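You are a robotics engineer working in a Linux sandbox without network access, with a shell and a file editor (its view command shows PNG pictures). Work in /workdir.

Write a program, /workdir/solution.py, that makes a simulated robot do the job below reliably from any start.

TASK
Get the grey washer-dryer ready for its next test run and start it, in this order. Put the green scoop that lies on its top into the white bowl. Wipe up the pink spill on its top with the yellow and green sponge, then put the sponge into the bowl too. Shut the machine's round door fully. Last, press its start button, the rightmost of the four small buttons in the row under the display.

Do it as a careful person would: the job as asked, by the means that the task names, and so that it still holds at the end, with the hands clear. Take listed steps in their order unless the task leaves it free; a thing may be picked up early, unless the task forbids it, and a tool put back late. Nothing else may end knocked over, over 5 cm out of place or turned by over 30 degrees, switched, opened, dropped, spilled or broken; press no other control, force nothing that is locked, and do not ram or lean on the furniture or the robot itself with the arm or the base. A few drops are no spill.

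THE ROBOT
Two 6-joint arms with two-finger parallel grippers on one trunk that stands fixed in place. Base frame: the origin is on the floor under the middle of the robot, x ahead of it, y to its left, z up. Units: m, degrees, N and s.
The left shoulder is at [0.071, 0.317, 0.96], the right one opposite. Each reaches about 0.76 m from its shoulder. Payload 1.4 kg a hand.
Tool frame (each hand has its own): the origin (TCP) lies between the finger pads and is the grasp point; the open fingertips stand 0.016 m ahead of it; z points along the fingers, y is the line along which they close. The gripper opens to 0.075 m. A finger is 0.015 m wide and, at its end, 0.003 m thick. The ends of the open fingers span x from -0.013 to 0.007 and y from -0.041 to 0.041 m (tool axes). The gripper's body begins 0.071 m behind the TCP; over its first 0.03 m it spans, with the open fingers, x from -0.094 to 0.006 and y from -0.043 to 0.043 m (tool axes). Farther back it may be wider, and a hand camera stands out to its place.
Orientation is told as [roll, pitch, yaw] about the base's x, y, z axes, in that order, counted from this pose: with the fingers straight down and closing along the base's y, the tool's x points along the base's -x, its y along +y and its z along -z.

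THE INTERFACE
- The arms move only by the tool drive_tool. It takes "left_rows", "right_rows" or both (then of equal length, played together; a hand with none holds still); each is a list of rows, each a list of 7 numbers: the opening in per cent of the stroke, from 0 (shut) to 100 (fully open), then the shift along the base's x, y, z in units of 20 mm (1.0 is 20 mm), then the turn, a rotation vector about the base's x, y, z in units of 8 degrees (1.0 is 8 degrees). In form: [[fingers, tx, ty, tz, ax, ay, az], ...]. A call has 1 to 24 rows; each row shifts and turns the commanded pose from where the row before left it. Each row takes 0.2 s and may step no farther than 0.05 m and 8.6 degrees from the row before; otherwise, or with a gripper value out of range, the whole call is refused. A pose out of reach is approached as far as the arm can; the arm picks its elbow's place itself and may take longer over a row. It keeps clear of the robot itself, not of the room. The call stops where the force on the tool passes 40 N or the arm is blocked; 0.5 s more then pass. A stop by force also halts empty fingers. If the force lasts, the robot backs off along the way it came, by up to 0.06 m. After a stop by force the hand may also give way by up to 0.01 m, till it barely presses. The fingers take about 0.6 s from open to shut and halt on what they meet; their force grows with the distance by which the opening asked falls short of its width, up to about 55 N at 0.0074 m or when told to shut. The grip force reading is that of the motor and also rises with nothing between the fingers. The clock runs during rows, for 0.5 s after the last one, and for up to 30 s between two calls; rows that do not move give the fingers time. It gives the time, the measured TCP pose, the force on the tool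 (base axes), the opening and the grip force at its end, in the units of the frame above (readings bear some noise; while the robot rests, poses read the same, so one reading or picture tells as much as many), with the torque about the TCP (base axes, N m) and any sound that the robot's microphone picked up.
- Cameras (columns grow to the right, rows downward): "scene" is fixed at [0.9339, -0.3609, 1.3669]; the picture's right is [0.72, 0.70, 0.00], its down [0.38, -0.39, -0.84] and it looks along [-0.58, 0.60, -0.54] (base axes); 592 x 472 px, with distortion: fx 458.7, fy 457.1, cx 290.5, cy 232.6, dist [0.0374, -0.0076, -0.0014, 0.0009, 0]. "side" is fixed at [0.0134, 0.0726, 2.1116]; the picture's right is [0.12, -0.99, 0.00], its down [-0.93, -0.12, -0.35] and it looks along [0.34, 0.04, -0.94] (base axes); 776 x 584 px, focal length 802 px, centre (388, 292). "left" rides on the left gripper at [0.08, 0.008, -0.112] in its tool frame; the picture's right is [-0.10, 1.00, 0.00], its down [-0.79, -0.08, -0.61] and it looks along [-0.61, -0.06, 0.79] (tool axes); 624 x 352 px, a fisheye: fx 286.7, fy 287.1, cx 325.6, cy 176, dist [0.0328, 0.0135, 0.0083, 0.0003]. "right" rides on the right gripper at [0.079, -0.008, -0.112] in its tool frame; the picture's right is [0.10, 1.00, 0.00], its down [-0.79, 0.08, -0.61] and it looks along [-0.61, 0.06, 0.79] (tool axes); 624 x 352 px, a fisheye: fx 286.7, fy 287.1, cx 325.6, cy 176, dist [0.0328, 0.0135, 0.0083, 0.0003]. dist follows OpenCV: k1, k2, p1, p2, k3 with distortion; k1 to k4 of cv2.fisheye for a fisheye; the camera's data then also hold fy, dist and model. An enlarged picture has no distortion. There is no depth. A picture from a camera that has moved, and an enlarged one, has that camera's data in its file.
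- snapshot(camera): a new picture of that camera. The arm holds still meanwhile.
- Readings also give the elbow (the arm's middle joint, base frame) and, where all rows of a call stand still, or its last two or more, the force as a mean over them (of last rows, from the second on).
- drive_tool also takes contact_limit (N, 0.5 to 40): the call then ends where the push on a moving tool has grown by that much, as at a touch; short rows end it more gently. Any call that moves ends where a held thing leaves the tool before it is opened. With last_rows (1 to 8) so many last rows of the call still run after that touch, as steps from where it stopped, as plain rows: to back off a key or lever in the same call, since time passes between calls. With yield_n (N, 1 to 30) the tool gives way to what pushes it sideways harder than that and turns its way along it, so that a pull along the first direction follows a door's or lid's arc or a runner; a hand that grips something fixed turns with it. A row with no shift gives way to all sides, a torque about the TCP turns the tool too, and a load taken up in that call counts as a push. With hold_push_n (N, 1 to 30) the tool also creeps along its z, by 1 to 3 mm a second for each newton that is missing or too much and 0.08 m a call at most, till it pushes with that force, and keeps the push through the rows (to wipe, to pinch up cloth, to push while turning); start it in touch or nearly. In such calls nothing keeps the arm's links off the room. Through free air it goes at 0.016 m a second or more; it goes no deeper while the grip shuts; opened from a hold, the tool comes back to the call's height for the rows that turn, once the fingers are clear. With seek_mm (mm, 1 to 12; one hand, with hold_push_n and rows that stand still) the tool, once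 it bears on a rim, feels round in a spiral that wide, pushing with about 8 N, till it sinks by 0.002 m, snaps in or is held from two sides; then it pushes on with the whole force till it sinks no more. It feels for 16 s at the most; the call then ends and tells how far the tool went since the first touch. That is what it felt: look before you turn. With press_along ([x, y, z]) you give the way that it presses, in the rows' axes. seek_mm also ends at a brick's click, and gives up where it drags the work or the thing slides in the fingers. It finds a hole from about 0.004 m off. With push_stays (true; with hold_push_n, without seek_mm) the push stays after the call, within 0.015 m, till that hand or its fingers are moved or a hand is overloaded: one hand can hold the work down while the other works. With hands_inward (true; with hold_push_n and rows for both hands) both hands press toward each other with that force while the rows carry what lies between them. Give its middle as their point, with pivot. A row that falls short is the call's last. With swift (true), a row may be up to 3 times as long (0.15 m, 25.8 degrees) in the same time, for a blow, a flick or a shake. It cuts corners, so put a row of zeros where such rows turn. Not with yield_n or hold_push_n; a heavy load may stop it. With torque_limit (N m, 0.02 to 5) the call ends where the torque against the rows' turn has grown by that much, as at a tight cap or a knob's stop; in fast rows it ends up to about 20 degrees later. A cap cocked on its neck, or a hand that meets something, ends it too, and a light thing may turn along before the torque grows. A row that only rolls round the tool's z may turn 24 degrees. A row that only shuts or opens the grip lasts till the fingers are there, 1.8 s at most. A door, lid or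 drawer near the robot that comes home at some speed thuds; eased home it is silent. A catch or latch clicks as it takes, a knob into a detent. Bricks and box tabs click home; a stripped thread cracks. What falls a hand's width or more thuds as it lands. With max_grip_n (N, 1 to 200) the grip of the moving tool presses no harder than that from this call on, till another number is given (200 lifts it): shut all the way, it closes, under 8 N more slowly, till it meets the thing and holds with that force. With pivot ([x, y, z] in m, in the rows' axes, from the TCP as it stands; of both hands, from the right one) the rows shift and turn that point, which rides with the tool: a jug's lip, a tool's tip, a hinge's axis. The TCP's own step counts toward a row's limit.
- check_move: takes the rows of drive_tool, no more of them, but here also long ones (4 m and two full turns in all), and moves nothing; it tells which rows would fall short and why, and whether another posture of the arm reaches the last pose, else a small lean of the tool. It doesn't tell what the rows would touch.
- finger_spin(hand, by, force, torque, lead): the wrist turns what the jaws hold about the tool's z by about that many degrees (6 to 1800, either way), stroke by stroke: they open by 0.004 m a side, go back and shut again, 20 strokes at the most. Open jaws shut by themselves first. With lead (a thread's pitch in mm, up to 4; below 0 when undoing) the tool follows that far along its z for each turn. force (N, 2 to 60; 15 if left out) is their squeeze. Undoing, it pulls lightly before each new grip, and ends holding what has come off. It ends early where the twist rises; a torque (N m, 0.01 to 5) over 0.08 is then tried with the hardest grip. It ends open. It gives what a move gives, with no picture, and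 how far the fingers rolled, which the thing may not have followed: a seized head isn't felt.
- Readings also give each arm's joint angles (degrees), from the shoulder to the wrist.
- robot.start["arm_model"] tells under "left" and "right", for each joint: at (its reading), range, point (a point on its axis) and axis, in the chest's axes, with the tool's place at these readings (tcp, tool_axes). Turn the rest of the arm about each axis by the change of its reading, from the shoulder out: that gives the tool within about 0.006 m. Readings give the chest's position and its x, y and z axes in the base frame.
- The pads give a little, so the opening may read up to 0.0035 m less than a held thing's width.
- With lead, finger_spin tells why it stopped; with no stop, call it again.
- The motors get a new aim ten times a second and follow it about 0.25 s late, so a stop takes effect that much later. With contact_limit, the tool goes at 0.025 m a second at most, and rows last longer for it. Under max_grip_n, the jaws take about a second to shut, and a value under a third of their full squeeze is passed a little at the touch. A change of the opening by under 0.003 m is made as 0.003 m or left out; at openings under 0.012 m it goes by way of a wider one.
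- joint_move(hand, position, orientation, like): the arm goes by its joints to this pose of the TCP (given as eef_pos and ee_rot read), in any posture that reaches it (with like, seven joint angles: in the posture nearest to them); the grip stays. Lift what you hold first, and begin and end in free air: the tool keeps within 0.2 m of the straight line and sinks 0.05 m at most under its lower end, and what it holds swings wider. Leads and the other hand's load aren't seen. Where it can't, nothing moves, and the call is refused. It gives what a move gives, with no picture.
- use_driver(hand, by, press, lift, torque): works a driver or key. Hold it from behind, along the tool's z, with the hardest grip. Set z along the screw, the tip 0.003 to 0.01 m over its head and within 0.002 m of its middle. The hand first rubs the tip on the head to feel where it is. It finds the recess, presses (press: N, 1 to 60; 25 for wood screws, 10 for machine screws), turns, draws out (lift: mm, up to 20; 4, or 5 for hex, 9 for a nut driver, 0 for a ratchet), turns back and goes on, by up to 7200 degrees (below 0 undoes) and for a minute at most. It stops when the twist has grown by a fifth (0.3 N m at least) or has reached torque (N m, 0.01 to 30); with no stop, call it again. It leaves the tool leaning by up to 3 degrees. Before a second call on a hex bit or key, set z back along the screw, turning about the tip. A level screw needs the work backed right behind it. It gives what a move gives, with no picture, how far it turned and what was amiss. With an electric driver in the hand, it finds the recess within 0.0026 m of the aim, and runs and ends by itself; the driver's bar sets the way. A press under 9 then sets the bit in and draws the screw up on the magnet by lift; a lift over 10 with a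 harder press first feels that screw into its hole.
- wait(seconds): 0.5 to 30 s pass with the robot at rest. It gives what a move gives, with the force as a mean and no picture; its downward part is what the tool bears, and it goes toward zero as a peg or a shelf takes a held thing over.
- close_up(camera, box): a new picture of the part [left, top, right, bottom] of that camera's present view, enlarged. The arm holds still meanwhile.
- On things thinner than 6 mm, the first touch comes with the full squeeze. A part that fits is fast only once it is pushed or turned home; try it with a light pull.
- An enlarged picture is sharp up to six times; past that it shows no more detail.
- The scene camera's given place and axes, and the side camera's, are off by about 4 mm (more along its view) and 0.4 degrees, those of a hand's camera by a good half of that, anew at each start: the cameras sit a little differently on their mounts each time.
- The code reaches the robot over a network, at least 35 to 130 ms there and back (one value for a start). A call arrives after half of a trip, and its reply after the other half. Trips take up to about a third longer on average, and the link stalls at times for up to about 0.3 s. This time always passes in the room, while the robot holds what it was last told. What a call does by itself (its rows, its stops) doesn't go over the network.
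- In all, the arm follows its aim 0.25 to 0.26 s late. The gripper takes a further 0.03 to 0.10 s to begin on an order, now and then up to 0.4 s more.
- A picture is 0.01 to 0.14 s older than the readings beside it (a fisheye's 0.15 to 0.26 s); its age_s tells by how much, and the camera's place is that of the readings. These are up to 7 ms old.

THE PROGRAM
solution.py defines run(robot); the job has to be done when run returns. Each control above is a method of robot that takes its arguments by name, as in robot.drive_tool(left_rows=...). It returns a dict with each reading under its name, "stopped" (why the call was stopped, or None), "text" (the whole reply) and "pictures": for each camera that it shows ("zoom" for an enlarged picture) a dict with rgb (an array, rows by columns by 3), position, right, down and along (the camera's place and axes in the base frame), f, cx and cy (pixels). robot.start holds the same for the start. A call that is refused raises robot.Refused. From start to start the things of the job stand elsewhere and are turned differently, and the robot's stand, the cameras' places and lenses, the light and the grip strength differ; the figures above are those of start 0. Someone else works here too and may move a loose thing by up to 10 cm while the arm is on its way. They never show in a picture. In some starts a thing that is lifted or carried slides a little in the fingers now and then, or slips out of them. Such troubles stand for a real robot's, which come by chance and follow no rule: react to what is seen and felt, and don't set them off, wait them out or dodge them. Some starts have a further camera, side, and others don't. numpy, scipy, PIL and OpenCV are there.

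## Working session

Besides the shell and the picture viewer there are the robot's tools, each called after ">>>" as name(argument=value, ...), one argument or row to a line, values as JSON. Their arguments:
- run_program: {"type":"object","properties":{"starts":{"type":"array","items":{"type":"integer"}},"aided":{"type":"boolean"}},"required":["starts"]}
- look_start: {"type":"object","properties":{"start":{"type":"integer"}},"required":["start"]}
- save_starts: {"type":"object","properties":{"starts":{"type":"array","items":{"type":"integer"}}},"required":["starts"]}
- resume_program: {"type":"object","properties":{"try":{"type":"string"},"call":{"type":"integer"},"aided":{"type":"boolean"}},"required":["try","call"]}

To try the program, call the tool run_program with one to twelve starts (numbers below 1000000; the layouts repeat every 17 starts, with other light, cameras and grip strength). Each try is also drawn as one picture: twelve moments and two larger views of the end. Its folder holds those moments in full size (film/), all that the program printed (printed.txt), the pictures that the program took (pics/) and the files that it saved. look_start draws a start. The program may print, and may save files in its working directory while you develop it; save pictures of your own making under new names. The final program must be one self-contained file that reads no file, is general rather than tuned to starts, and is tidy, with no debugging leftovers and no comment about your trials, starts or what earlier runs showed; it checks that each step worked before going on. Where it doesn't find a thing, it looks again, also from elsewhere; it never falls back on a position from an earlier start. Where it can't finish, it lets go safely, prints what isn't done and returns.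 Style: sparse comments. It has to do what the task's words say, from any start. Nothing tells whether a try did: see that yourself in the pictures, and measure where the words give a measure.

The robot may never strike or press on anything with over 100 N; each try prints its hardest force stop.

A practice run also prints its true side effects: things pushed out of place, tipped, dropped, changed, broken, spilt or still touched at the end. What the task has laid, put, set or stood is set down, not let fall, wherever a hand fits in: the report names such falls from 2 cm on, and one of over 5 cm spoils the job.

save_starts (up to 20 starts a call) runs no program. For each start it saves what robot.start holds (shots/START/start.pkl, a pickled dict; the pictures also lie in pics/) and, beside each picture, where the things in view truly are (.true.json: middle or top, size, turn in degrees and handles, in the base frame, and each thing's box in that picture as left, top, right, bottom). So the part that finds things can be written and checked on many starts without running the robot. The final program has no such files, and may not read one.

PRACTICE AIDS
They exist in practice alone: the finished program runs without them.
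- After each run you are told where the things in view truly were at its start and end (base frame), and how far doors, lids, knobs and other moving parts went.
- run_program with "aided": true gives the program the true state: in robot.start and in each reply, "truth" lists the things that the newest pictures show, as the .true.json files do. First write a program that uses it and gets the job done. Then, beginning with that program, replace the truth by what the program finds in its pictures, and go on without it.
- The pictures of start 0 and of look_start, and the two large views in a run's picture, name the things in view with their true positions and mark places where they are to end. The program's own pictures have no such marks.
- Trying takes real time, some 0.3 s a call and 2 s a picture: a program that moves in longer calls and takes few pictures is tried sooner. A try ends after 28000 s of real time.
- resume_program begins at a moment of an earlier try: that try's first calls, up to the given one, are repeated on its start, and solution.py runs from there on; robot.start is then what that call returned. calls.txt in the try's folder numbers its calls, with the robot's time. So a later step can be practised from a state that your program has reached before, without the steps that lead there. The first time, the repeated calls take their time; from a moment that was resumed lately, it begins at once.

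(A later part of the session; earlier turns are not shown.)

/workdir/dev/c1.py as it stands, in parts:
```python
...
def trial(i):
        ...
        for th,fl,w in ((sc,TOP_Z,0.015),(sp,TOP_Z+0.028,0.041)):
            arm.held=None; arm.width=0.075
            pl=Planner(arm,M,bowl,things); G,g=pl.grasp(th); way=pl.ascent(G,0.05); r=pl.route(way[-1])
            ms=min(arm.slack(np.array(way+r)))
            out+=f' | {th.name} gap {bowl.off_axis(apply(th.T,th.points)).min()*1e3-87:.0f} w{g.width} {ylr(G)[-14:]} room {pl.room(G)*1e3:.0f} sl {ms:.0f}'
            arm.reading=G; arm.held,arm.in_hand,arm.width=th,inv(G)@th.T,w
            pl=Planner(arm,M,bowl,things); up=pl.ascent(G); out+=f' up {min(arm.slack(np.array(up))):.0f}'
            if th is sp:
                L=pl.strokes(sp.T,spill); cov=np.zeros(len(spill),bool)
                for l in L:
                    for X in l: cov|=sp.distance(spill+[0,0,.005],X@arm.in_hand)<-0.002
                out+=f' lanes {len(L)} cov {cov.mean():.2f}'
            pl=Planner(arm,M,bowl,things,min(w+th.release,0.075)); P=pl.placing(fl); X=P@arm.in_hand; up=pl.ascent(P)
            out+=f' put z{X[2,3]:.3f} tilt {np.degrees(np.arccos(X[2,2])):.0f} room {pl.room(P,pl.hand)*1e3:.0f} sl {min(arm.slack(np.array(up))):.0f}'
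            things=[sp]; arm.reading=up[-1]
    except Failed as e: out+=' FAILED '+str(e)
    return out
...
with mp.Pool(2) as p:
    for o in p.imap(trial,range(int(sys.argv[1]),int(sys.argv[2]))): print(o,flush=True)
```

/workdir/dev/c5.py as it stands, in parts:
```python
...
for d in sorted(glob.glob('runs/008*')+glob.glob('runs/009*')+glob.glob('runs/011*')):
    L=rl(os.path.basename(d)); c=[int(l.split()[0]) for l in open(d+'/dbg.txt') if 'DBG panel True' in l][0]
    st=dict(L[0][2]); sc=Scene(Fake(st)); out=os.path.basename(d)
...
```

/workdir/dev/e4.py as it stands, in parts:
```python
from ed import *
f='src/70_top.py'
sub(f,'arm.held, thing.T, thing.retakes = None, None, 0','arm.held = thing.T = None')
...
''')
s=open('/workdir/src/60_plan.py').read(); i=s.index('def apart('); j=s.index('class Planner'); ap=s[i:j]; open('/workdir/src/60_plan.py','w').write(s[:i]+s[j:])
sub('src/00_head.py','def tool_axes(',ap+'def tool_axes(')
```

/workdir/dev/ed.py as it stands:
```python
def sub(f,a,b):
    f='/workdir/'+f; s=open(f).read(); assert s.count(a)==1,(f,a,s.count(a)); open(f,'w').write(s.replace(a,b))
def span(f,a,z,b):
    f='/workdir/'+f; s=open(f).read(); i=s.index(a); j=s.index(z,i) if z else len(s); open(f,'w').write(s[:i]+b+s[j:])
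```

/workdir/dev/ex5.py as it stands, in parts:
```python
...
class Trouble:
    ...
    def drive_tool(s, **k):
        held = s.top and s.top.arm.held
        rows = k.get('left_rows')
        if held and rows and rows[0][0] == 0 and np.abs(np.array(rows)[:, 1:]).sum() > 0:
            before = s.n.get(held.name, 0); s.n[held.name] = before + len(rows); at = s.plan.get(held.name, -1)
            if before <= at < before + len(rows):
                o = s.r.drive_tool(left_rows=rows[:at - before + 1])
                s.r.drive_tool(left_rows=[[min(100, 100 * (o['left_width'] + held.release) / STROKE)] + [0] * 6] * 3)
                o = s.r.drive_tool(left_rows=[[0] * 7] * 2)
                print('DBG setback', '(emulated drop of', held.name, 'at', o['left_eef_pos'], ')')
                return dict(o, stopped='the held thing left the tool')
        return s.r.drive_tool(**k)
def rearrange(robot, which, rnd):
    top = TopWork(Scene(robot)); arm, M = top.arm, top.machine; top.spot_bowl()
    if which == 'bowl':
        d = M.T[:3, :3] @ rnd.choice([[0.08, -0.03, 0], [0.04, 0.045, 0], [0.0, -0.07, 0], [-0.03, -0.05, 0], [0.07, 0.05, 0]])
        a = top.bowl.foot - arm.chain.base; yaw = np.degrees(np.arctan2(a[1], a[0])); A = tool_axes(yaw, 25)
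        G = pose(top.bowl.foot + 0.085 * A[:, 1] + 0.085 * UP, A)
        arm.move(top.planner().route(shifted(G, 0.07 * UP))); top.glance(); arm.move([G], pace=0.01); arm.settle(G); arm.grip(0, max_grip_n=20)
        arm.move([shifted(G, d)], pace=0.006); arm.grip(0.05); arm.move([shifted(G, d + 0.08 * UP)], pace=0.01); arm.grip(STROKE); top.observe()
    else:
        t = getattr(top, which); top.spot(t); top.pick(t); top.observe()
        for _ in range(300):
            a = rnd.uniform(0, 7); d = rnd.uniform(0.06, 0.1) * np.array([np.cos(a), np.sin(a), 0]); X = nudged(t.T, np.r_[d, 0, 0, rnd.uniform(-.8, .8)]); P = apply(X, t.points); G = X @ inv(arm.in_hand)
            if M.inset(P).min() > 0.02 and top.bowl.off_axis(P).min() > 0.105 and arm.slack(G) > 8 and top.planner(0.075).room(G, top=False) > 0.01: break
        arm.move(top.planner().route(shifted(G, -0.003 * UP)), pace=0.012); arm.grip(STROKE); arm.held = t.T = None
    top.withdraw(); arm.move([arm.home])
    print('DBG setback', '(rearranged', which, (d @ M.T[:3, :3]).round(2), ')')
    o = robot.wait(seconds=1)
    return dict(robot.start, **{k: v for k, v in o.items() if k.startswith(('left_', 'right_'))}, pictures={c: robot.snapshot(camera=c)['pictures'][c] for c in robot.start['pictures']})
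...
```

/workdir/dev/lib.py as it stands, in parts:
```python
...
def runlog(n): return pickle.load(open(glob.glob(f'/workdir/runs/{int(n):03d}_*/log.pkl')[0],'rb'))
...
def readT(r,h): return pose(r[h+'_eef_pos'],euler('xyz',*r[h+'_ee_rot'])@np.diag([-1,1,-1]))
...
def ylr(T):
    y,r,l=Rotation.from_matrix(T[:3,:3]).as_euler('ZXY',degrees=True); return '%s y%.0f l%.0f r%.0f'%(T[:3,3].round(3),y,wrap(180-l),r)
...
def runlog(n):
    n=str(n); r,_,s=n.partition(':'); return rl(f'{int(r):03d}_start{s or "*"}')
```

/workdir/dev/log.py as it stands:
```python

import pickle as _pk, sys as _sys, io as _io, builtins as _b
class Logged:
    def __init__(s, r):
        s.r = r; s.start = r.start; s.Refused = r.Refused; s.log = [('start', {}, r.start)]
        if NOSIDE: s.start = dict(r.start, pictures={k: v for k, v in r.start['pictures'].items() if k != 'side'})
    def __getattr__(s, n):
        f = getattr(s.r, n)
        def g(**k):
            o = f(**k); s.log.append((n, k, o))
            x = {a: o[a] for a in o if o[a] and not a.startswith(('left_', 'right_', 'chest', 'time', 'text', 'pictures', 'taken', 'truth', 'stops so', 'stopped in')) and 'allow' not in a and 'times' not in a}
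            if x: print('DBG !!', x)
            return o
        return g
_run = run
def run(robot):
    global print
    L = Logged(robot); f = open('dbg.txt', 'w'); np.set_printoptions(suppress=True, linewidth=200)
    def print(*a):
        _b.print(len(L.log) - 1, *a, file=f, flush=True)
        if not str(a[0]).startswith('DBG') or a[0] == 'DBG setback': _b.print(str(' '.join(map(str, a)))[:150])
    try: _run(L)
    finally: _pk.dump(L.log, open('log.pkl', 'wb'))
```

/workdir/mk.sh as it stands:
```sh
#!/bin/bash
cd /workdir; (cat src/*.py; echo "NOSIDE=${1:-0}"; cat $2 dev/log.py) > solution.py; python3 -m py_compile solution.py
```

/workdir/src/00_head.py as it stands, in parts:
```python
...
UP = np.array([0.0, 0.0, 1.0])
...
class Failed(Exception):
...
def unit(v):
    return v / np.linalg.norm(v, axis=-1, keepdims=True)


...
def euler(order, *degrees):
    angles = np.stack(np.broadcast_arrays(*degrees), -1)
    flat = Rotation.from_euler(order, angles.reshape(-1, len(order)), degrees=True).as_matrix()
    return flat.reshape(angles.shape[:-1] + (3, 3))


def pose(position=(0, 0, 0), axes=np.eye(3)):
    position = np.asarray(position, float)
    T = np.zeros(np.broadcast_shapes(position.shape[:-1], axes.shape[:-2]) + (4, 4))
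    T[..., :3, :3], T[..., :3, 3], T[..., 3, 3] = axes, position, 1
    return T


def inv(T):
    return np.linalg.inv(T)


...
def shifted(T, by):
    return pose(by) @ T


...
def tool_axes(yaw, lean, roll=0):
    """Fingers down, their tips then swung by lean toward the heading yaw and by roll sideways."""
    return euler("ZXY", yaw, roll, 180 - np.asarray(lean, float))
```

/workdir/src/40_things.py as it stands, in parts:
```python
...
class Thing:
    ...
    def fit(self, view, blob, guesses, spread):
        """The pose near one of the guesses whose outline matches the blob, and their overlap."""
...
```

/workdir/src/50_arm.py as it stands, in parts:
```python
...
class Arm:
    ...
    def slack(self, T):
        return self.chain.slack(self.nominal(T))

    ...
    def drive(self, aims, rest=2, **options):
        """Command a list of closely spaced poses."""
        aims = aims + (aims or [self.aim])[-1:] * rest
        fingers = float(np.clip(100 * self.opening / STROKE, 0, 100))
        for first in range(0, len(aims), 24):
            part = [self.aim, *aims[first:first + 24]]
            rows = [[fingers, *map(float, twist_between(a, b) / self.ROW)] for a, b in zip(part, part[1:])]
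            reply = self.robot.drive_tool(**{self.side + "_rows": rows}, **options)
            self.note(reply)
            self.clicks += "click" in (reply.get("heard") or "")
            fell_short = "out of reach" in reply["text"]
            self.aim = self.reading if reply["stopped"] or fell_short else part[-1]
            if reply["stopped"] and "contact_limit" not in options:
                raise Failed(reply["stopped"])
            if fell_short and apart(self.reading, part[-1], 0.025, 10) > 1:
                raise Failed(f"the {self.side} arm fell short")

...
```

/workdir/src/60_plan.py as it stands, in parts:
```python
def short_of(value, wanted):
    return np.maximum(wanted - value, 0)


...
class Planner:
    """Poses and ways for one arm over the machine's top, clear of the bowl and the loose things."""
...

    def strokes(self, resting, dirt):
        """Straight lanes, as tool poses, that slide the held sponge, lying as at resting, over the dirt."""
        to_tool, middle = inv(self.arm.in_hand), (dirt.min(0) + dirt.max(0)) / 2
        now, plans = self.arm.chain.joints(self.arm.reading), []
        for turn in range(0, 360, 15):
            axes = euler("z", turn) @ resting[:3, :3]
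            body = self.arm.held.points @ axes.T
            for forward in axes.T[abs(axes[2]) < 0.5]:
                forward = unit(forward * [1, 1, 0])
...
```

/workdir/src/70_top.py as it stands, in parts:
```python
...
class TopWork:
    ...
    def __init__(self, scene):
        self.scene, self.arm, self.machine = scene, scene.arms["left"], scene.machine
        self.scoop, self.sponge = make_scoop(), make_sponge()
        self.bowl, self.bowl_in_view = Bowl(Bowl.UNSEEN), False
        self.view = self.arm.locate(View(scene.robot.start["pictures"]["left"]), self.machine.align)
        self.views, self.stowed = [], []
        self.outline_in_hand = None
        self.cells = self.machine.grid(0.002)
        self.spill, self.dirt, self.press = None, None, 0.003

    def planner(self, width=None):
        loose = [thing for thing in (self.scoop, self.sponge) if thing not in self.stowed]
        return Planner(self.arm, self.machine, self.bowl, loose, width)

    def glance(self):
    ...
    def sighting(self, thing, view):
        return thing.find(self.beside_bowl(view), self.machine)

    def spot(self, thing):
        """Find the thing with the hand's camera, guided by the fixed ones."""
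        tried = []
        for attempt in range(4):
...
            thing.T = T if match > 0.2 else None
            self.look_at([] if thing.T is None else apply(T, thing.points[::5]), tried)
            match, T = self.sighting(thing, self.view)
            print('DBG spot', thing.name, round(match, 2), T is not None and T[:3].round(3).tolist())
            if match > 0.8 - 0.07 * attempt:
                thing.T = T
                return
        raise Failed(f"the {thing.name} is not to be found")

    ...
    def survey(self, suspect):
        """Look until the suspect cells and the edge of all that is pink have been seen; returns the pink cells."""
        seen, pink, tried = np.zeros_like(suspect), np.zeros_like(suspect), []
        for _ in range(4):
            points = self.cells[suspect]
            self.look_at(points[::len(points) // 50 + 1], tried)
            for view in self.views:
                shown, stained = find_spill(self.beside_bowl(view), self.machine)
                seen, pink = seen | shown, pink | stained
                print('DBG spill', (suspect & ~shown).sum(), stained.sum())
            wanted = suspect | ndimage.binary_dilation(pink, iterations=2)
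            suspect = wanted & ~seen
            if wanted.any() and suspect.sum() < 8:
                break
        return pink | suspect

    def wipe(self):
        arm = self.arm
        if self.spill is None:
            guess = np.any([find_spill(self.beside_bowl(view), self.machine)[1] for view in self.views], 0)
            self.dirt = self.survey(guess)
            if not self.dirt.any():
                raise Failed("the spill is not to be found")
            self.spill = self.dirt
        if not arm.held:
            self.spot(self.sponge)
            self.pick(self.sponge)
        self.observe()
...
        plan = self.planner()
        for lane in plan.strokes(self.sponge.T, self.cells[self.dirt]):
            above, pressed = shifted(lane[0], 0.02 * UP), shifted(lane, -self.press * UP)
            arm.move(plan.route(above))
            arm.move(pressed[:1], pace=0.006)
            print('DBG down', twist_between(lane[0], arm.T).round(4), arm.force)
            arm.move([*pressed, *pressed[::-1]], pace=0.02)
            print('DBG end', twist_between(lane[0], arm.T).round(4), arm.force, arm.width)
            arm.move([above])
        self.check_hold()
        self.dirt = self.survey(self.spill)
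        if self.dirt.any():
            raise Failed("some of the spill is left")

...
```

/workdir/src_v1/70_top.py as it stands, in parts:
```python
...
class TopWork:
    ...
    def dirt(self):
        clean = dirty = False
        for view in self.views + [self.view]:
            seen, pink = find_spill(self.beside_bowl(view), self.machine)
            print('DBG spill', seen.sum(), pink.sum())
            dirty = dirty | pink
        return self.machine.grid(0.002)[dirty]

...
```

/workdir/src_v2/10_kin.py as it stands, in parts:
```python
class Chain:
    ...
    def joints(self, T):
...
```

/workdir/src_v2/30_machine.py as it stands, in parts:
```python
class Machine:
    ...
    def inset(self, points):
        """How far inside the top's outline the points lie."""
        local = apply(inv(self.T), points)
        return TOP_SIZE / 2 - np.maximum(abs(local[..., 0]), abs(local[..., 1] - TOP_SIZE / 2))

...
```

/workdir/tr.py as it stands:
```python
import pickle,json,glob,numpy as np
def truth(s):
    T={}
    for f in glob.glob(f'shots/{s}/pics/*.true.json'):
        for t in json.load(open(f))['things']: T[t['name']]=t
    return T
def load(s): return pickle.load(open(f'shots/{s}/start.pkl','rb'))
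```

View /workdir/pics/m.png

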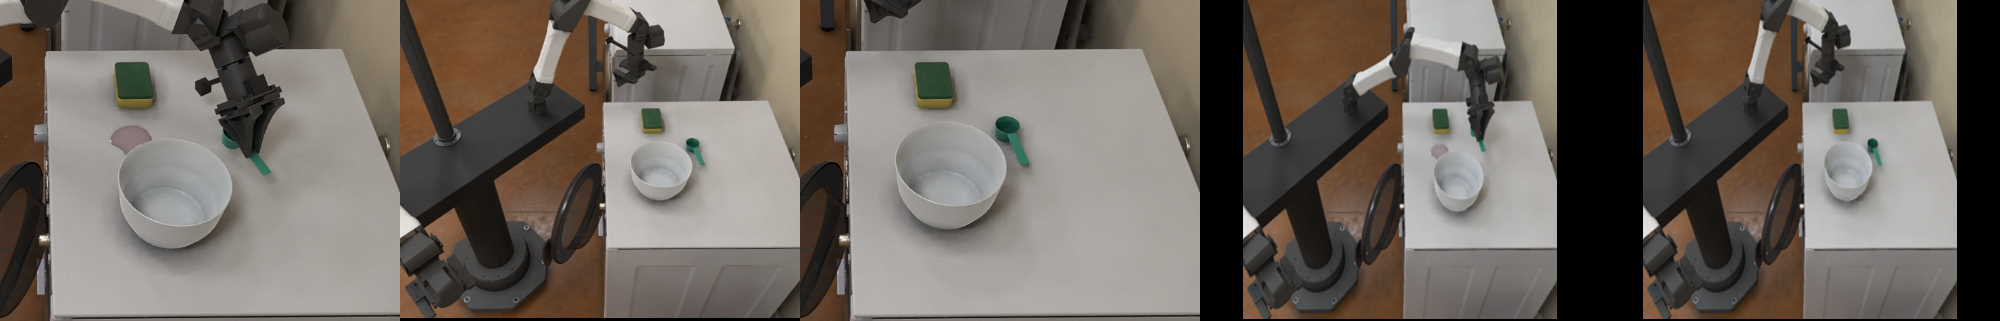

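```bash
cd /workdir/dev && cat > e5.py <<'E'
from ed import *
f='src/60_plan.py'
span(f,'''    def strokes(''',None,'''    def lanes(self, axes, forward, dirt, clearance):
        """Straight runs of tool poses that slide the held sponge over the dirt, and the share that they miss."""
        body, sideways, middle = self.arm.held.points @ axes.T, np.cross(UP, forward), dirt.mean(0)
        depth, breadth = (body @ forward).max(), 0.6 * (body @ sideways).max()
        ahead, aside = (dirt - middle) @ forward, (dirt - middle) @ sideways
        count = int(np.ptp(aside) / (2 * breadth)) + 1
        run = np.arange(ahead.min() - depth - 0.009, ahead.max() + depth + 0.012, 0.008)
        lanes, rubbed = [], np.zeros(len(dirt))
        for lane in aside.min() + (np.arange(count) + 0.5) * np.ptp(aside) / count:
            places = middle + lane * sideways + run[:, None] * forward - body[:, 2].min() * UP
            options = pose(places, axes) @ inv(self.arm.in_hand)
            room = self.room(options, top=False)
            labels, stretches = ndimage.label((room > clearance) & (self.machine.inset(places) > 0.02)
                                              & (self.arm.slack(options) > 8) & (self.arm.slack(shifted(options, 0.04 * UP)) > 6))
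            good = labels == 1 + np.bincount(labels, minlength=2)[1:].argmax()
            if stretches and good.sum() > 2 and room[good][[0, -1]].max() > 0.004:
                lanes.append(options[good][::1 if room[good][0] > room[good][-1] else -1])
                rubbed += (abs(aside - lane) < breadth + 0.006) * (abs(ahead - run[good, None]) < depth - 0.006).sum(0)
        return lanes, (short_of(rubbed, 1) + short_of(rubbed, 5) / 5).mean() / 2

    def strokes(self, resting, dirt):
        """The best lanes for the sponge, lying as at resting; they touch the bowl only if it overhangs the dirt."""
        now, plans = self.arm.chain.joints(self.arm.reading), []
        for clearance, turn in itertools.product((0.013, 0.004, -0.008), range(0, 360, 15)):
            axes = euler("z", turn) @ resting[:3, :3]
            for forward in axes.T[abs(axes[2]) < 0.5]:
                lanes, missed = self.lanes(axes, unit(forward * [1, 1, 0]), dirt, clearance)
                if lanes:
                    strain = (((self.arm.chain.joints(np.vstack(lanes)) - now) / 250) ** 2).sum(1).max()
                    plans.append((20 * missed + 0.3 * len(lanes) + strain - 150 * clearance, lanes))
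        if not plans:
            raise Failed("the sponge cannot reach the spill")
        return min(plans, key=lambda plan: plan[0])[1]
''')
f='src/70_top.py'
sub(f,'self.spill, self.dirt, self.press = None, None, 0.003','self.spill, self.dirt, self.rounds = None, None, 0')
sub(f,'''        self.press = min(self.press + 0.003, 0.018)
        plan = self.planner()
''','''        plan, press = self.planner(), min(0.006 + 0.003 * self.rounds, 0.018)
''')
sub(f,'-self.press * UP','-press * UP')
sub(f,'returns the pink cells."""','returns pink and unseen."""')
sub(f,'return pink | suspect','return pink, suspect')
sub(f,'''            self.dirt = self.survey(guess)
            if not self.dirt.any():
                raise Failed("the spill is not to be found")
            self.spill = self.dirt
''','''            pink, unseen = self.survey(guess)
            if not pink.any():
                raise Failed("the spill is not to be found")
            self.spill = self.dirt = pink | unseen
''')
sub(f,'''        self.dirt = self.survey(self.spill)
        if self.dirt.any():
''','''        pink, unseen = self.survey(self.spill)
        self.spill, self.dirt, self.rounds = self.spill | pink, pink | unseen, self.rounds + 1
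        if pink.any() or (unseen.any() and self.rounds < 3):
''')
sub(f,'''    def planner(self, width=None):
        loose = [thing for thing in (self.scoop, self.sponge) if thing not in self.stowed]
        return Planner(self.arm, self.machine, self.bowl, loose, width)
''','''    def loose(self):
        return [thing for thing in (self.scoop, self.sponge) if thing not in self.stowed]

    def planner(self, width=None):
        return Planner(self.arm, self.machine, self.bowl, self.loose(), width)
''')
sub(f,'''            match, T = max((self.sighting(thing, view) for view in self.views), key=lambda fit: fit[0])
            thing.T = T if match > 0.2 else None
''','''            for each in self.loose():
                match, T = max((self.sighting(each, view) for view in self.views), key=lambda fit: fit[0])
                each.T = T if match > 0.2 else None
''')
sub('dev/ex5.py','''[[0.08, -0.03, 0], [0.04, 0.045, 0], [0.0, -0.07, 0], [-0.03, -0.05, 0], [0.07, 0.05, 0]]''','BOWLMOVES')
sub('dev/ex5.py','''A = tool_axes(yaw, 25)
        G = pose(top.bowl.foot + 0.085 * A[:, 1] + 0.085 * UP, A)
''','''A = tool_axes(yaw, np.arange(20, 50, 2))
        G = pose(top.bowl.foot + 0.085 * A[0, :, 1] + 0.085 * UP, A)
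        G = G[np.min([arm.slack(shifted(G, x)) for x in (0 * d, d, 0.07 * UP, d + 0.08 * UP)], 0).argmax()]
''')
E
python3 e5.py; cd ..; sed -i 's/for o in p.imap(trial,range(int(sys.argv\[1\]),int(sys.argv\[2\])))/for o in p.imap(trial,[i for i in range(int(sys.argv[1]),int(sys.argv[2])) if (i\/\/4)%3==2 or i<4])/' dev/c1.py; sed -i "s/L=pl.strokes(sp.T,spill);/t0=time.time(); L=pl.strokes(sp.T,spill); out+=' T%.1f clr %.0f %s'%(time.time()-t0,1e3*pl.room(np.vstack(L),top=False).min(),ylr(L[0][0])[-13:]);/" dev/c1.py; OMP_NUM_THREADS=1 timeout 560 python3 dev/c1.py 0 48 2>&1 | sed 's/ | scoop.* T/ T/; s/put.*//; s/  */ /g'
```

```text
[-0.0521 0.1544 0. ] [0.074 0.066 0. ]
0 s0 scoop [6. 7.] t37 T0.7 clr 19 ] y-45 l30 r0 lanes 2 cov 1.00 
1 s1 scoop [3. 6.] t-7 T0.8 clr 26 ] y-45 l33 r0 lanes 2 cov 1.00 
2 s2 scoop [-6. 3.] t28 T0.8 clr 19 ] y-45 l30 r0 lanes 2 cov 1.00 
3 s3 scoop [1. 6.] t27 T0.7 clr 20 ] y-45 l30 r0 lanes 2 cov 1.00 
8 s0 bowl [9. 0.] t-10 T0.7 clr 104 ] y-45 l30 r0 lanes 2 cov 1.00 
9 s1 bowl [5. 4.] t9 T0.8 clr 72 ] y-45 l33 r0 lanes 2 cov 1.00 
10 s2 bowl [2. 6.] t30 T0.7 clr 20 ] y-60 l30 r0 lanes 2 cov 1.00 
11 s3 bowl [3. 5.] t39 T0.7 clr 23 ] y-60 l30 r0 lanes 2 cov 1.00 
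20 s0 bowl [-7. 3.] t-34 T0.9 clr 5 ] y-15 l30 r0 lanes 3 cov 1.00 
21 s1 bowl [ 8. -0.] t19 T0.8 clr 98 ] y-45 l33 r0 lanes 2 cov 1.00 
22 s2 bowl [-6. -1.] t-37 T0.7 clr -5 ] y-60 l30 r0 lanes 2 cov 1.00 
23 s3 bowl [ 7. -5.] t-33 T0.8 clr 73 ] y-60 l30 r0 lanes 2 cov 1.00 
32 s0 bowl [-4. -5.] t4 T0.7 clr 6 ] y-45 l30 r0 lanes 3 cov 1.00 
33 s1 bowl [-6. -5.] t37 T1.2 clr -2 ] y-30 l33 r0 lanes 2 cov 1.00 
34 s2 bowl [6. 7.] t-23 T1.1 clr 57 ] y-60 l30 r0 lanes 2 cov 1.00 
35 s3 bowl [-7. -0.] t39 T1.2 clr -6 ] y-60 l30 r0 lanes 2 cov 1.00 
44 s0 bowl [2. 6.] t32 T1.1 clr 32 ] y-45 l30 r0 lanes 2 cov 1.00 
45 s1 bowl [ 1. -8.] t24 T1.2 clr 31 ] y-45 l33 r0 lanes 2 cov 1.00 
46 s2 bowl [4. 4.] t-20 T1.2 clr 30 ] y-60 l30 r0 lanes 2 cov 1.00 
47 s3 bowl [ 8. -3.] t-3 T0.8 clr 84 ] y-60 l30 r0 lanes 2 cov 1.00 
```

```bash
cd /workdir && cat > dev/m1.py <<'E'
SEED = 2
BOWLMOVES = [[-0.08, -0.04, 0], [-0.075, -0.01, 0], [-0.05, -0.07, 0], [-0.07, 0.03, 0]]
def MODE(r): return dict(move='bowl')
E
./mk.sh 1 "dev/m1.py dev/ex5.py"
```

```text
(no output)
```

>>> run_program(
  starts=[22,27,34],
)

```text
start 22: the program ran to its end; ended at 312 s after 194 calls; force stops 0; side effects: none; picture: runs/015_start22/film.png
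truly, at the start (base frame, m): powder scoop middle [0.581, 0.51, 0.866], turned -45.0 degrees; weighing bowl middle [0.556, 0.337, 0.902], turned -45.0 degrees; sponge middle [0.322, 0.528, 0.868]; grey washer-dryer door middle [0.267, 0.228, 0.552], turned to 25.0 degrees (shut 0.0, open 135.0); grey washer-dryer start button middle [0.369, 0.249, 0.784], slid to -0.0 (shut 0.0, open 0.002); grey washer-dryer power button middle [0.209, 0.408, 0.817], slid to -0.0 (shut 0.0, open 0.002); grey washer-dryer program dial middle [0.241, 0.363, 0.797], turned to 45.0 degrees (shut 0.0, open 315.0); grey washer-dryer delay button middle [0.297, 0.321, 0.784], slid to -0.0 (shut 0.0, open 0.002); grey washer-dryer rinse plus button middle [0.321, 0.297, 0.784], slid to -0.0 (shut 0.0, open 0.002); masking tape strip middle [0.33, 0.289, 0.831], turned -45.0 degrees; grey washer-dryer prewash button middle [0.345, 0.273, 0.784], slid to -0.0 (shut 0.0, open 0.002)
truly, at the end (base frame, m): powder scoop middle [0.52, 0.329, 0.864], turned 27.0 degrees; weighing bowl middle [0.53, 0.326, 0.902], turned -48.0 degrees; sponge middle [0.535, 0.339, 0.89]; grey washer-dryer door middle [0.267, 0.228, 0.552], turned to 25.0 degrees (shut 0.0, open 135.0); grey washer-dryer start button middle [0.369, 0.249, 0.784], slid to -0.0 (shut 0.0, open 0.002); grey washer-dryer power button middle [0.209, 0.408, 0.817], slid to -0.0 (shut 0.0, open 0.002); grey washer-dryer program dial middle [0.241, 0.363, 0.797], turned to 45.0 degrees (shut 0.0, open 315.0); grey washer-dryer delay button middle [0.297, 0.321, 0.784], slid to -0.0 (shut 0.0, open 0.002); masking tape strip middle [0.33, 0.289, 0.831], turned -45.0 degrees; grey washer-dryer rinse plus button middle [0.321, 0.297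, 0.784], slid to -0.0 (shut 0.0, open 0.002); grey washer-dryer prewash button middle [0.345, 0.273, 0.784], slid to -0.0 (shut 0.0, open 0.002)
truly, parts that move: grey washer-dryer door turns from 0 (shut) to 135 (open) degrees: 25 at the start, 25 to 25 on the way, 25 at the end; grey washer-dryer start button slides from 0 (shut) to 2 (open) mm: -0 at the start, -0 to -0 on the way, -0 at the end; grey washer-dryer power button slides from 0 (shut) to 2 (open) mm: -0 at the start, -0 to -0 on the way, -0 at the end; grey washer-dryer program dial turns from 0 (shut) to 315 (open) degrees: 45 at the start, 45 to 45 on the way, 45 at the end; grey washer-dryer delay button slides from 0 (shut) to 2 (open) mm: -0 at the start, -0 to -0 on the way, -0 at the end; grey washer-dryer rinse plus button slides from 0 (shut) to 2 (open) mm: -0 at the start, -0 to -0 on the way, -0 at the end; grey washer-dryer prewash button slides from 0 (shut) to 2 (open) mm: -0 at the start, -0 to -0 on the way, -0 at the end; grey washer-dryer spin dial turns from -90 (shut) to 90 (open) degrees: 30 at the start, 30 to 30 on the way, 30 at the end
DBG setback (rearranged bowl [-0.08 -0.04  0.  ] )
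DBG setback the bowl is not where it was
DBG setback the scoop is not where it was
DBG setback the scoop is not where it was
DBG setback the left arm cannot reach far enough

start 27: the program ran to its end; ended at 244 s after 156 calls; force stops 0; side effects: weighing bowl was pushed out of place; sponge was laid on the spill, not wiped over it; picture: runs/015_start27/film.png
truly, at the start (base frame, m): powder scoop middle [0.687, 0.474, 0.866], turned -45.0 degrees; weighing bowl middle [0.662, 0.301, 0.902], turned -45.0 degrees; sponge middle [0.429, 0.492, 0.868]; grey washer-dryer door middle [0.373, 0.192, 0.552], turned to 25.0 degrees (shut 0.0, open 135.0); grey washer-dryer start button middle [0.475, 0.213, 0.784], slid to -0.0 (shut 0.0, open 0.002); grey washer-dryer power button middle [0.315, 0.373, 0.817], slid to -0.0 (shut 0.0, open 0.002); grey washer-dryer program dial middle [0.347, 0.327, 0.797], turned to 45.0 degrees (shut 0.0, open 315.0); grey washer-dryer delay button middle [0.403, 0.285, 0.784], slid to -0.0 (shut 0.0, open 0.002); grey washer-dryer rinse plus button middle [0.427, 0.261, 0.784], slid to -0.0 (shut 0.0, open 0.002); masking tape strip middle [0.436, 0.254, 0.831], turned -45.0 degrees; slim washer temperature dial middle [-0.113, 0.846, 0.762], turned to 30.0 degrees (shut -90.0, open 90.0); grey washer-dryer prewash button middle [0.451, 0.237, 0.784], slid to -0.0 (shut 0.0, open 0.002)
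truly, at the end (base frame, m): powder scoop middle [0.679, 0.472, 0.866], turned -48.0 degrees; weighing bowl middle [0.647, 0.362, 0.902], turned -43.0 degrees; sponge middle [0.429, 0.492, 0.868]; grey washer-dryer door middle [0.373, 0.192, 0.552], turned to 25.0 degrees (shut 0.0, open 135.0); grey washer-dryer start button middle [0.475, 0.213, 0.784], slid to -0.0 (shut 0.0, open 0.002); grey washer-dryer power button middle [0.315, 0.373, 0.817], slid to -0.0 (shut 0.0, open 0.002); grey washer-dryer program dial middle [0.347, 0.327, 0.797], turned to 45.0 degrees (shut 0.0, open 315.0)
truly, parts that move: grey washer-dryer door turns from 0 (shut) to 135 (open) degrees: 25 at the start, 25 to 25 on the way, 25 at the end; grey washer-dryer start button slides from 0 (shut) to 2 (open) mm: -0 at the start, -0 to -0 on the way, -0 at the end; grey washer-dryer power button slides from 0 (shut) to 2 (open) mm: -0 at the start, -0 to -0 on the way, -0 at the end; grey washer-dryer program dial turns from 0 (shut) to 315 (open) degrees: 45 at the start, 45 to 45 on the way, 45 at the end; grey washer-dryer delay button slides from 0 (shut) to 2 (open) mm: -0 at the start, -0 to -0 on the way, -0 at the end; grey washer-dryer rinse plus button slides from 0 (shut) to 2 (open) mm: -0 at the start, -0 to -0 on the way, -0 at the end; slim washer temperature dial turns from -90 (shut) to 90 (open) degrees: 30 at the start, 30 to 30 on the way, 30 at the end; grey washer-dryer prewash button slides from 0 (shut) to 2 (open) mm: -0 at the start, -0 to -0 on the way, -0 at the end
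DBG setback (rearranged bowl [-0.07  0.03  0.  ] )
DBG setback the scoop is not where it was
DBG setback the scoop is not where it was
DBG setback the left arm cannot reach far enough
DBG setback stopped in row 13 (left hand): the held thing left the tool; the commanded pose is now the measured one
DBG setback the left arm cannot reach far enough
DBG setback the scoop is not where it was
DBG setback the scoop is not where it was
Not done: scoop into the bowl, wipe up the spill, sponge into the bowl, shut the door, press start (the scoop is not where it was).

start 34: the program ran to its end; ended at 245 s after 130 calls; force stops 0; side effects: weighing bowl was pushed out of place; picture: runs/015_start34/film.png
truly, at the start (base frame, m): powder scoop middle [0.651, 0.439, 0.866], turned -45.0 degrees; weighing bowl middle [0.626, 0.266, 0.902], turned -45.0 degrees; sponge middle [0.393, 0.457, 0.868]; grey washer-dryer door middle [0.338, 0.157, 0.552], turned to 25.0 degrees (shut 0.0, open 135.0); grey washer-dryer start button middle [0.44, 0.178, 0.784], slid to -0.0 (shut 0.0, open 0.002); grey washer-dryer program dial middle [0.312, 0.292, 0.797], turned to 45.0 degrees (shut 0.0, open 315.0); grey washer-dryer delay button middle [0.367, 0.25, 0.784], slid to -0.0 (shut 0.0, open 0.002); grey washer-dryer drum light button middle [0.527, 0.091, 0.814], slid to -0.0 (shut 0.0, open 0.002); grey washer-dryer rinse plus button middle [0.392, 0.226, 0.784], slid to -0.0 (shut 0.0, open 0.002); masking tape strip middle [0.401, 0.219, 0.831], turned -45.0 degrees; grey washer-dryer spin dial middle [0.486, 0.121, 0.796], turned to 30.0 degrees (shut -90.0, open 90.0); slim washer temperature dial middle [-0.149, 0.81, 0.762], turned to 30.0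 degrees (shut -90.0, open 90.0)
truly, at the end (base frame, m): powder scoop middle [0.642, 0.324, 0.864], turned -59.0 degrees; weighing bowl middle [0.654, 0.324, 0.902], turned -83.0 degrees; sponge middle [0.668, 0.322, 0.888]; grey washer-dryer door middle [0.338, 0.157, 0.552], turned to 25.0 degrees (shut 0.0, open 135.0); grey washer-dryer start button middle [0.44, 0.178, 0.784], slid to -0.0 (shut 0.0, open 0.002); grey washer-dryer power button middle [0.28, 0.338, 0.817], slid to -0.0 (shut 0.0, open 0.002); grey washer-dryer program dial middle [0.312, 0.292, 0.797], turned to 45.0 degrees (shut 0.0, open 315.0); grey washer-dryer drum light button middle [0.527, 0.091, 0.814], slid to -0.0 (shut 0.0, open 0.002); grey washer-dryer spin dial middle [0.486, 0.121, 0.796], turned to 30.0 degrees (shut -90.0, open 90.0); grey washer-dryer delay button middle [0.367, 0.25, 0.784], slid to -0.0 (shut 0.0, open 0.002)
truly, parts that move: grey washer-dryer door turns from 0 (shut) to 135 (open) degrees: 25 at the start, 25 to 25 on the way, 25 at the end; grey washer-dryer start button slides from 0 (shut) to 2 (open) mm: -0 at the start, -0 to -0 on the way, -0 at the end; grey washer-dryer program dial turns from 0 (shut) to 315 (open) degrees: 45 at the start, 45 to 45 on the way, 45 at the end; grey washer-dryer delay button slides from 0 (shut) to 2 (open) mm: -0 at the start, -0 to -0 on the way, -0 at the end; grey washer-dryer drum light button slides from 0 (shut) to 2 (open) mm: -0 at the start, -0 to -0 on the way, -0 at the end; grey washer-dryer rinse plus button slides from 0 (shut) to 2 (open) mm: -0 at the start, -0 to -0 on the way, -0 at the end; grey washer-dryer spin dial turns from -90 (shut) to 90 (open) degrees: 30 at the start, 30 to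 30 on the way, 30 at the end; slim washer temperature dial turns from -90 (shut) to 90 (open) degrees: 30 at the start, 30 to 30 on the way, 30 at the end
DBG setback (rearranged bowl [-0.08 -0.01  0.  ] )
```

```bash
cd /workdir && cat > dev/tl.py <<'E'
from lib import *
import re
r,s=sys.argv[1].split(':'); d=f'runs/{int(r):03d}_start{s}'; a,b=int(sys.argv[2]),int(sys.argv[3]); L=runlog(sys.argv[1]); D={}
for l in open(d+'/dbg.txt'):
    p=l.split(None,2)
    if p[0].isdigit() and not re.match('support|in bowl|spill|!!',p[2]): D.setdefault(int(p[0]),[]).append(re.sub(' +',' ',re.sub(r'0.852 \] True.*','',p[2].strip()))[:int(os.environ.get('W',48))])
last=None; out=[]
for i,(n,k,o) in enumerate(L):
    if a<=i<=b:
        if n=='drive_tool' and len(sys.argv)>4 and len(list(k.values())[0])>2: h='left' if 'left_rows' in k else 'right'; out.append(re.sub(' +',' ',f'{i} {ylr(readT(o,h))} F{np.round(o[h+"_contact_force"]).astype(int)}'))
        for x in D.get(i,[]):
            if x.startswith('bowl'):
                v=np.array([float(t) for t in x[6:].split()[:2]])
                if last is not None and np.linalg.norm(v-last)<0.004: continue
                last=v
            out.append(f'{i} {x}')
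print(' | '.join(out))
E
python3 dev/tl.py 15:22 12 110 1; echo; python3 dev/tl.py 15:22 110 200;echo;  python3 dev/tl.py 15:27 12 100 1; echo; python3 dev/tl.py 15:34 12 130
```

```text
12 [0.485 0.443 0.944] y5 l50 r-3 F[3 0 2] | 13 [0.477 0.445 0.944] y5 l50 r-3 F[4 0 1] | 14 [0.477 0.444 0.944] y5 l50 r-3 F[-1 -1 -2] | 15 [0.467 0.446 1.009] y5 l48 r-2 F[ 0 -1 -3] | 16 [0.467 0.446 1.009] y5 l48 r-2 F[ 1 -1 -3] | 18 bowl [0.4822 0.3644  | 19 [0.189 0.622 1.006] y3 l4 r5 F[-1 -3 -2] | 20 [0.188 0.626 0.888] y3 l1 r0 F[1 1 1] | 20 setback (rearranged bowl [-0.08 -0.04 0. ] ) | 27 [0.314 0.52 0.998] y27 l8 r-2 F[3 4 2] | 30 spot scoop 0.92 [[0.64, 0.768, 0.0, 0.575], [-0. | 31 [0.583 0.503 0.967] y-36 l47 r4 F[-2 -2 1] | 32 [0.583 0.504 0.93 ] y-38 l46 r2 F[-4 -3 0] | 34 bowl [0.5312 0.3215  | 34 setback the bowl is not where it was | 35 [0.579 0.501 1.004] y-32 l49 r4 F[ 1 1 -1] | 40 [0.318 0.524 0.998] y29 l9 r-2 F[4 3 2] | 42 spot scoop 0.92 [[-0.788, 0.616, 0.0, 0.536], [- | 43 [0.518 0.501 0.928] y39 l33 r-2 F[1 1 2] | 47 track scoop 0.33 [ 0.0472 -0.0178 0.0029 0. 0. - | 47 setback the scoop is not where it was | 48 [0.518 0.5 0.998] y39 l33 r-3 F[-5 -2 -3] | 53 [0.329 0.51 0.996] y54 l8 r-1 F[4 2 1] | 55 spot scoop 0.83 [[0.726, -0.688, -0.0, 0.615], [ | 56 [0.59 0.538 0.986] y-20 l49 r2 F[7 6 3] | 57 [0.592 0.539 0.928] y-25 l46 r-0 F[-5 -5 -1] | 60 track scoop 0.79 [-0.0359 -0.0039 0.0088 0. -0.  | 60 setback the scoop is not where it was | 61 [0.589 0.537 1.002] y-21 l50 r3 F[ 0 0 -2] | 66 [0.316 0.524 0.998] y29 l9 r-2 F[4 2 1] | 68 spot scoop 0.92 [[0.705, 0.709, 0.0, 0.574], [-0 | 69 [0.58 0.502 0.942] y-33 l40 r3 F[-12 -6 -3] | 70 [0.58 0.501 0.928] y-33 l39 r2 F[-5 -2 -2] | 73 track scoop 0.95 [ 0.0005 0.0034 0.0029 0. 0. -0 | 74 [0.582 0.503 0.92 ] y-34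 l39 r2 F[-7 -3 -1] | 75 track scoop 0.95 [-0.0013 0.0013 0.0003 0. 0. 0. | 76 [0.582 0.503 0.895] y-35 l38 r-0 F[-1 -1 1] | 81 track scoop 0.96 [ 0.0006 0.0005 -0.0017 0. 0. - | 81 setback the left arm cannot reach far enough | 82 [0.578 0.502 1. ] y-29 l44 r5 F[1 2 0] | 87 [0.321 0.511 0.997] y31 l8 r-3 F[3 2 2] | 89 spot scoop 0.92 [[0.645, 0.764, 0.0, 0.574], [-0 | 90 [0.579 0.501 0.957] y-35 l42 r4 F[6 4 3] | 91 [0.58 0.501 0.93 ] y-37 l41 r3 F[0 0 1] | 94 track scoop 0.95 [0.0004 0.0051 0.0032 0. 0. 0.0 | 95 [0.582 0.503 0.912] y-34 l41 r1 F[6 4 1] | 96 [0.582 0.505 0.915] y-33 l41 r1 F[-3 -1 -2] | 98 track scoop 0.95 [-0.0005 0.0012 -0.0003 0. 0. - | 99 [0.582 0.505 0.9 ] y-34 l41 r1 F[-3 -2 0] | 101 track scoop 0.96 [-0.0005 0.001 -0.0012 0. 0. 0. | 102 [0.584 0.506 0.884] y-36 l40 r-1 F[-3 -3 0] | 103 at [ 0.0002 -0.0004 0.0012 0.005 0.0009 -0.003 ] | 104 [0.583 0.508 0.882] y-35 l40 r-1 F[-1 -2 0] | 106 [0.581 0.506 0.907] y-34 l40 r0 F[-2 -2 -2] | 107 hold 0.0154 0.99 | 108 [0.578 0.502 1.051] y-27 l49 r9 F[4 3 1] | 109 hold 0.0154 0.97

111 bowl [0.5319 0.3217  | 113 hold 0.0154 0.97 | 118 hold 0.0154 0.97 | 122 placed [-0.0014 0.0008 -0.0008 0.0044 0.0018 0.0 | 133 spot sponge 0.97 [[0.709, 0.706, 0.0, 0.324], [- | 139 track sponge 0.97 [-0.0003 0.0004 -0.0008 0. 0.  | 142 track sponge 0.97 [ 0.001 -0.0011 -0.001 0. 0. 0 | 145 track sponge 0.96 [ 0.0008 -0.0009 -0.0002 0. 0. | 147 at [-0.0004 0.0006 -0.0007 0.0039 0.0027 -0.003  | 151 hold 0.0418 0.86 | 155 down [ 0.0008 0.0018 -0.0012 0.0113 -0.0028 -0.0 | 157 end [ 0.0093 -0.0042 -0.0022 -0.0173 -0.0308 -0. | 160 down [ 0.0029 -0.0012 -0.0004 -0.0026 -0.0088 -0 | 162 end [ 0.0091 -0.0056 -0.0025 -0.0172 -0.0285 -0. | 165 down [ 0.0016 -0.0022 0.0003 -0.0036 -0.0054 -0. | 167 end [ 0.0096 -0.0053 -0.0028 -0.014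 -0.0315 -0.0 | 169 hold 0.0418 0.83 | 175 hold 0.0418 0.84 | 179 hold 0.0418 0.86 | 184 hold 0.0418 0.86 | 188 placed [ 0.0064 0.0015 0.0069 0.003 -0.0341 0.00

12 [0.637 0.458 0.947] y-1 l52 r-1 F[0 0 0] | 13 [0.634 0.461 1.034] y-1 l52 r-1 F[-7 -4 -4] | 14 [0.634 0.461 1.034] y-1 l52 r-1 F[-4 -2 -1] | 16 bowl [0.6494 0.3577  | 17 [0.216 0.636 0.997] y1 l5 r5 F[2 5 1] | 18 [0.214 0.636 0.882] y1 l3 r2 F[2 0 2] | 18 setback (rearranged bowl [-0.07 0.03 0. ] ) | 25 [0.423 0.505 1. ] y6 l30 r2 F[1 2 1] | 26 [0.469 0.442 1.008] y5 l37 r-4 F[3 2 2] | 28 spot scoop 0.9 [[0.69, 0.723, 0.0, 0.681], [-0.7 | 29 [0.656 0.511 0.956] y-21 l62 r-7 F[4 2 2] | 30 [0.655 0.51 0.942] y-21 l61 r-8 F[-5 -2 0] | 33 track scoop 0.87 [-0.0014 -0.0001 0.0009 0. 0. 0 | 34 [0.651 0.508 0.918] y-17 l60 r-9 F[7 4 0] | 35 [0.655 0.507 0.928] y-17 l60 r-8 F[13 8 1] | 37 track scoop 0.87 [ 0.0002 -0.0011 -0.0003 0. 0.  | 38 [0.655 0.506 0.91 ] y-20 l60 r-8 F[-6 -4 0] | 39 track scoop 0.86 [-0.0069 -0.0044 -0.0012 0. 0.  | 39 setback the scoop is not where it was | 40 [0.652 0.513 1.029] y-15 l66 r-9 F[ 0 -1 -2] | 45 [0.495 0.476 1.021] y9 l27 r-6 F[6 3 1] | 47 spot scoop 0.87 [[0.703, 0.712, 0.0, 0.681], [-0 | 48 [0.657 0.509 0.949] y-20 l61 r-8 F[-5 -2 0] | 51 track scoop 0.83 [-0.0048 0.0019 0.0015 0. 0. 0. | 52 [0.65 0.506 0.916] y-19 l59 r-10 F[8 5 0] | 53 [0.652 0.509 0.931] y-19 l60 r-9 F[ 4 3 -1] | 54 track scoop 0.87 [ 0.0012 -0.0011 -0.001 0. 0. - | 55 [0.654 0.509 0.909] y-22 l59 r-9 F[-8 -5 -1] | 56 track scoop 0.86 [-0.006 -0.0062 -0.0009 0. 0. - | 56 setback the scoop is not where it was | 57 [0.65 0.514 1.03 ] y-17 l67 r-9 F[2 3 0] | 62 [0.48 0.472 1.019] y-4 l27 r2 F[2 2 0] | 64 spot scoop 0.89 [[0.704, 0.711, 0.0, 0.68], [-0. | 65 [0.658 0.508 0.942] y-20 l59 r-4 F[-7 -4 -1] | 68 track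 scoop 0.85 [-0.0061 -0.0007 0.0011 0. 0. - | 69 [0.656 0.508 0.929] y-26 l59 r-3 F[-1 -1 1] | 74 track scoop 0.86 [ 0.0003 -0.0009 -0.0008 0. 0.  | 74 setback the left arm cannot reach far enough | 75 [0.645 0.513 1.031] y-22 l67 r-3 F[4 2 1] | 80 [0.478 0.473 1.015] y-4 l27 r3 F[7 4 3] | 82 spot scoop 0.86 [[0.691, 0.723, 0.0, 0.681], [-0 | 83 [0.659 0.509 0.944] y-21 l60 r-4 F[-6 -4 0] | 86 track scoop 0.86 [-0.0052 0.0032 0.0013 0. 0. 0. | 87 [0.652 0.508 0.916] y-19 l59 r-5 F[7 6 0] | 88 [0.652 0.51 0.923] y-18 l59 r-5 F[ 2 1 -2] | 92 track scoop 0.87 [ 0.0008 -0.0019 -0.0003 0. 0.  | 93 [0.655 0.51 0.906] y-21 l58 r-4 F[-7 -5 0] | 94 track scoop 0.89 [-0.0007 -0.0025 -0.0013 0. 0.  | 95 [0.658 0.507 0.891] y-27 l57 r-4 F[-11 -7 0] | 96 at [ 0.0006 0.0001 0.0005 -0.0019 -0.0023 -0.003 | 97 [0.658 0.509 0.89 ] y-28 l58 r-4 F[-5 -3 -1] | 99 [0.657 0.506 0.92 ] y-27 l60 r-2 F[10 6 1] | 99 setback stopped in row 13 (left hand): the held  | 100 [0.656 0.507 0.918] y-27 l60 r-3 F[-3 -3 -1]

15 bowl [0.5758 0.308  | 17 setback (rearranged bowl [-0.08 -0.01 0. ] ) | 26 spot scoop 0.91 [[0.685, 0.728, 0.0, 0.642], [-0 | 31 track scoop 0.96 [-0.002 0.0025 0.0013 0. 0. 0.0 | 36 track scoop 0.96 [ 0.0001 -0.0004 -0.0002 0. 0.  | 39 track scoop 0.96 [ 0.0003 0.0008 -0.0011 0. 0. 0 | 40 at [-0.0008 -0.0013 0. -0.0067 0.0041 -0.0077] [ | 44 hold 0.0422 0.98 | 46 hold 0.0422 0.97 | 50 hold 0.0422 0.94 | 55 hold 0.0422 0.96 | 59 placed [ 0.001 0.0005 0.0033 0.0008 -0.003 -0.00 | 70 spot sponge 0.98 [[0.708, 0.707, 0.0, 0.39], [-0 | 76 track sponge 0.97 [ 0.0002 -0.0002 -0.0006 0. 0. | 79 track sponge 0.97 [ 0.0012 -0.001 -0.0006 0. 0.  | 82 track sponge 0.96 [ 0.0007 -0.0013 -0.0005 0. 0. | 84 at [-0.0007 -0.0001 -0.0003 0.0021 -0.0015 -0.00 | 88 hold 0.0416 0.87 | 93 down [ 0.0001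 -0.0003 -0.0001 -0.0029 -0.007 -0. | 96 end [ 0.0087 0.003 -0.0019 0.0087 -0.0363 -0.001 | 100 down [ 0.0013 0.0003 -0.0004 0.0078 -0.0029 0.00 | 103 end [ 0.0099 0.004 -0.0018 0.0118 -0.0346 -0.005 | 105 hold 0.0416 0.85 | 109 bowl [0.6506 0.3248  | 111 hold 0.0416 0.86 | 115 hold 0.0416 0.85 | 120 hold 0.0416 0.86 | 124 placed [ 0.0029 -0.0007 0.0091 -0.0029 -0.0236 -
```

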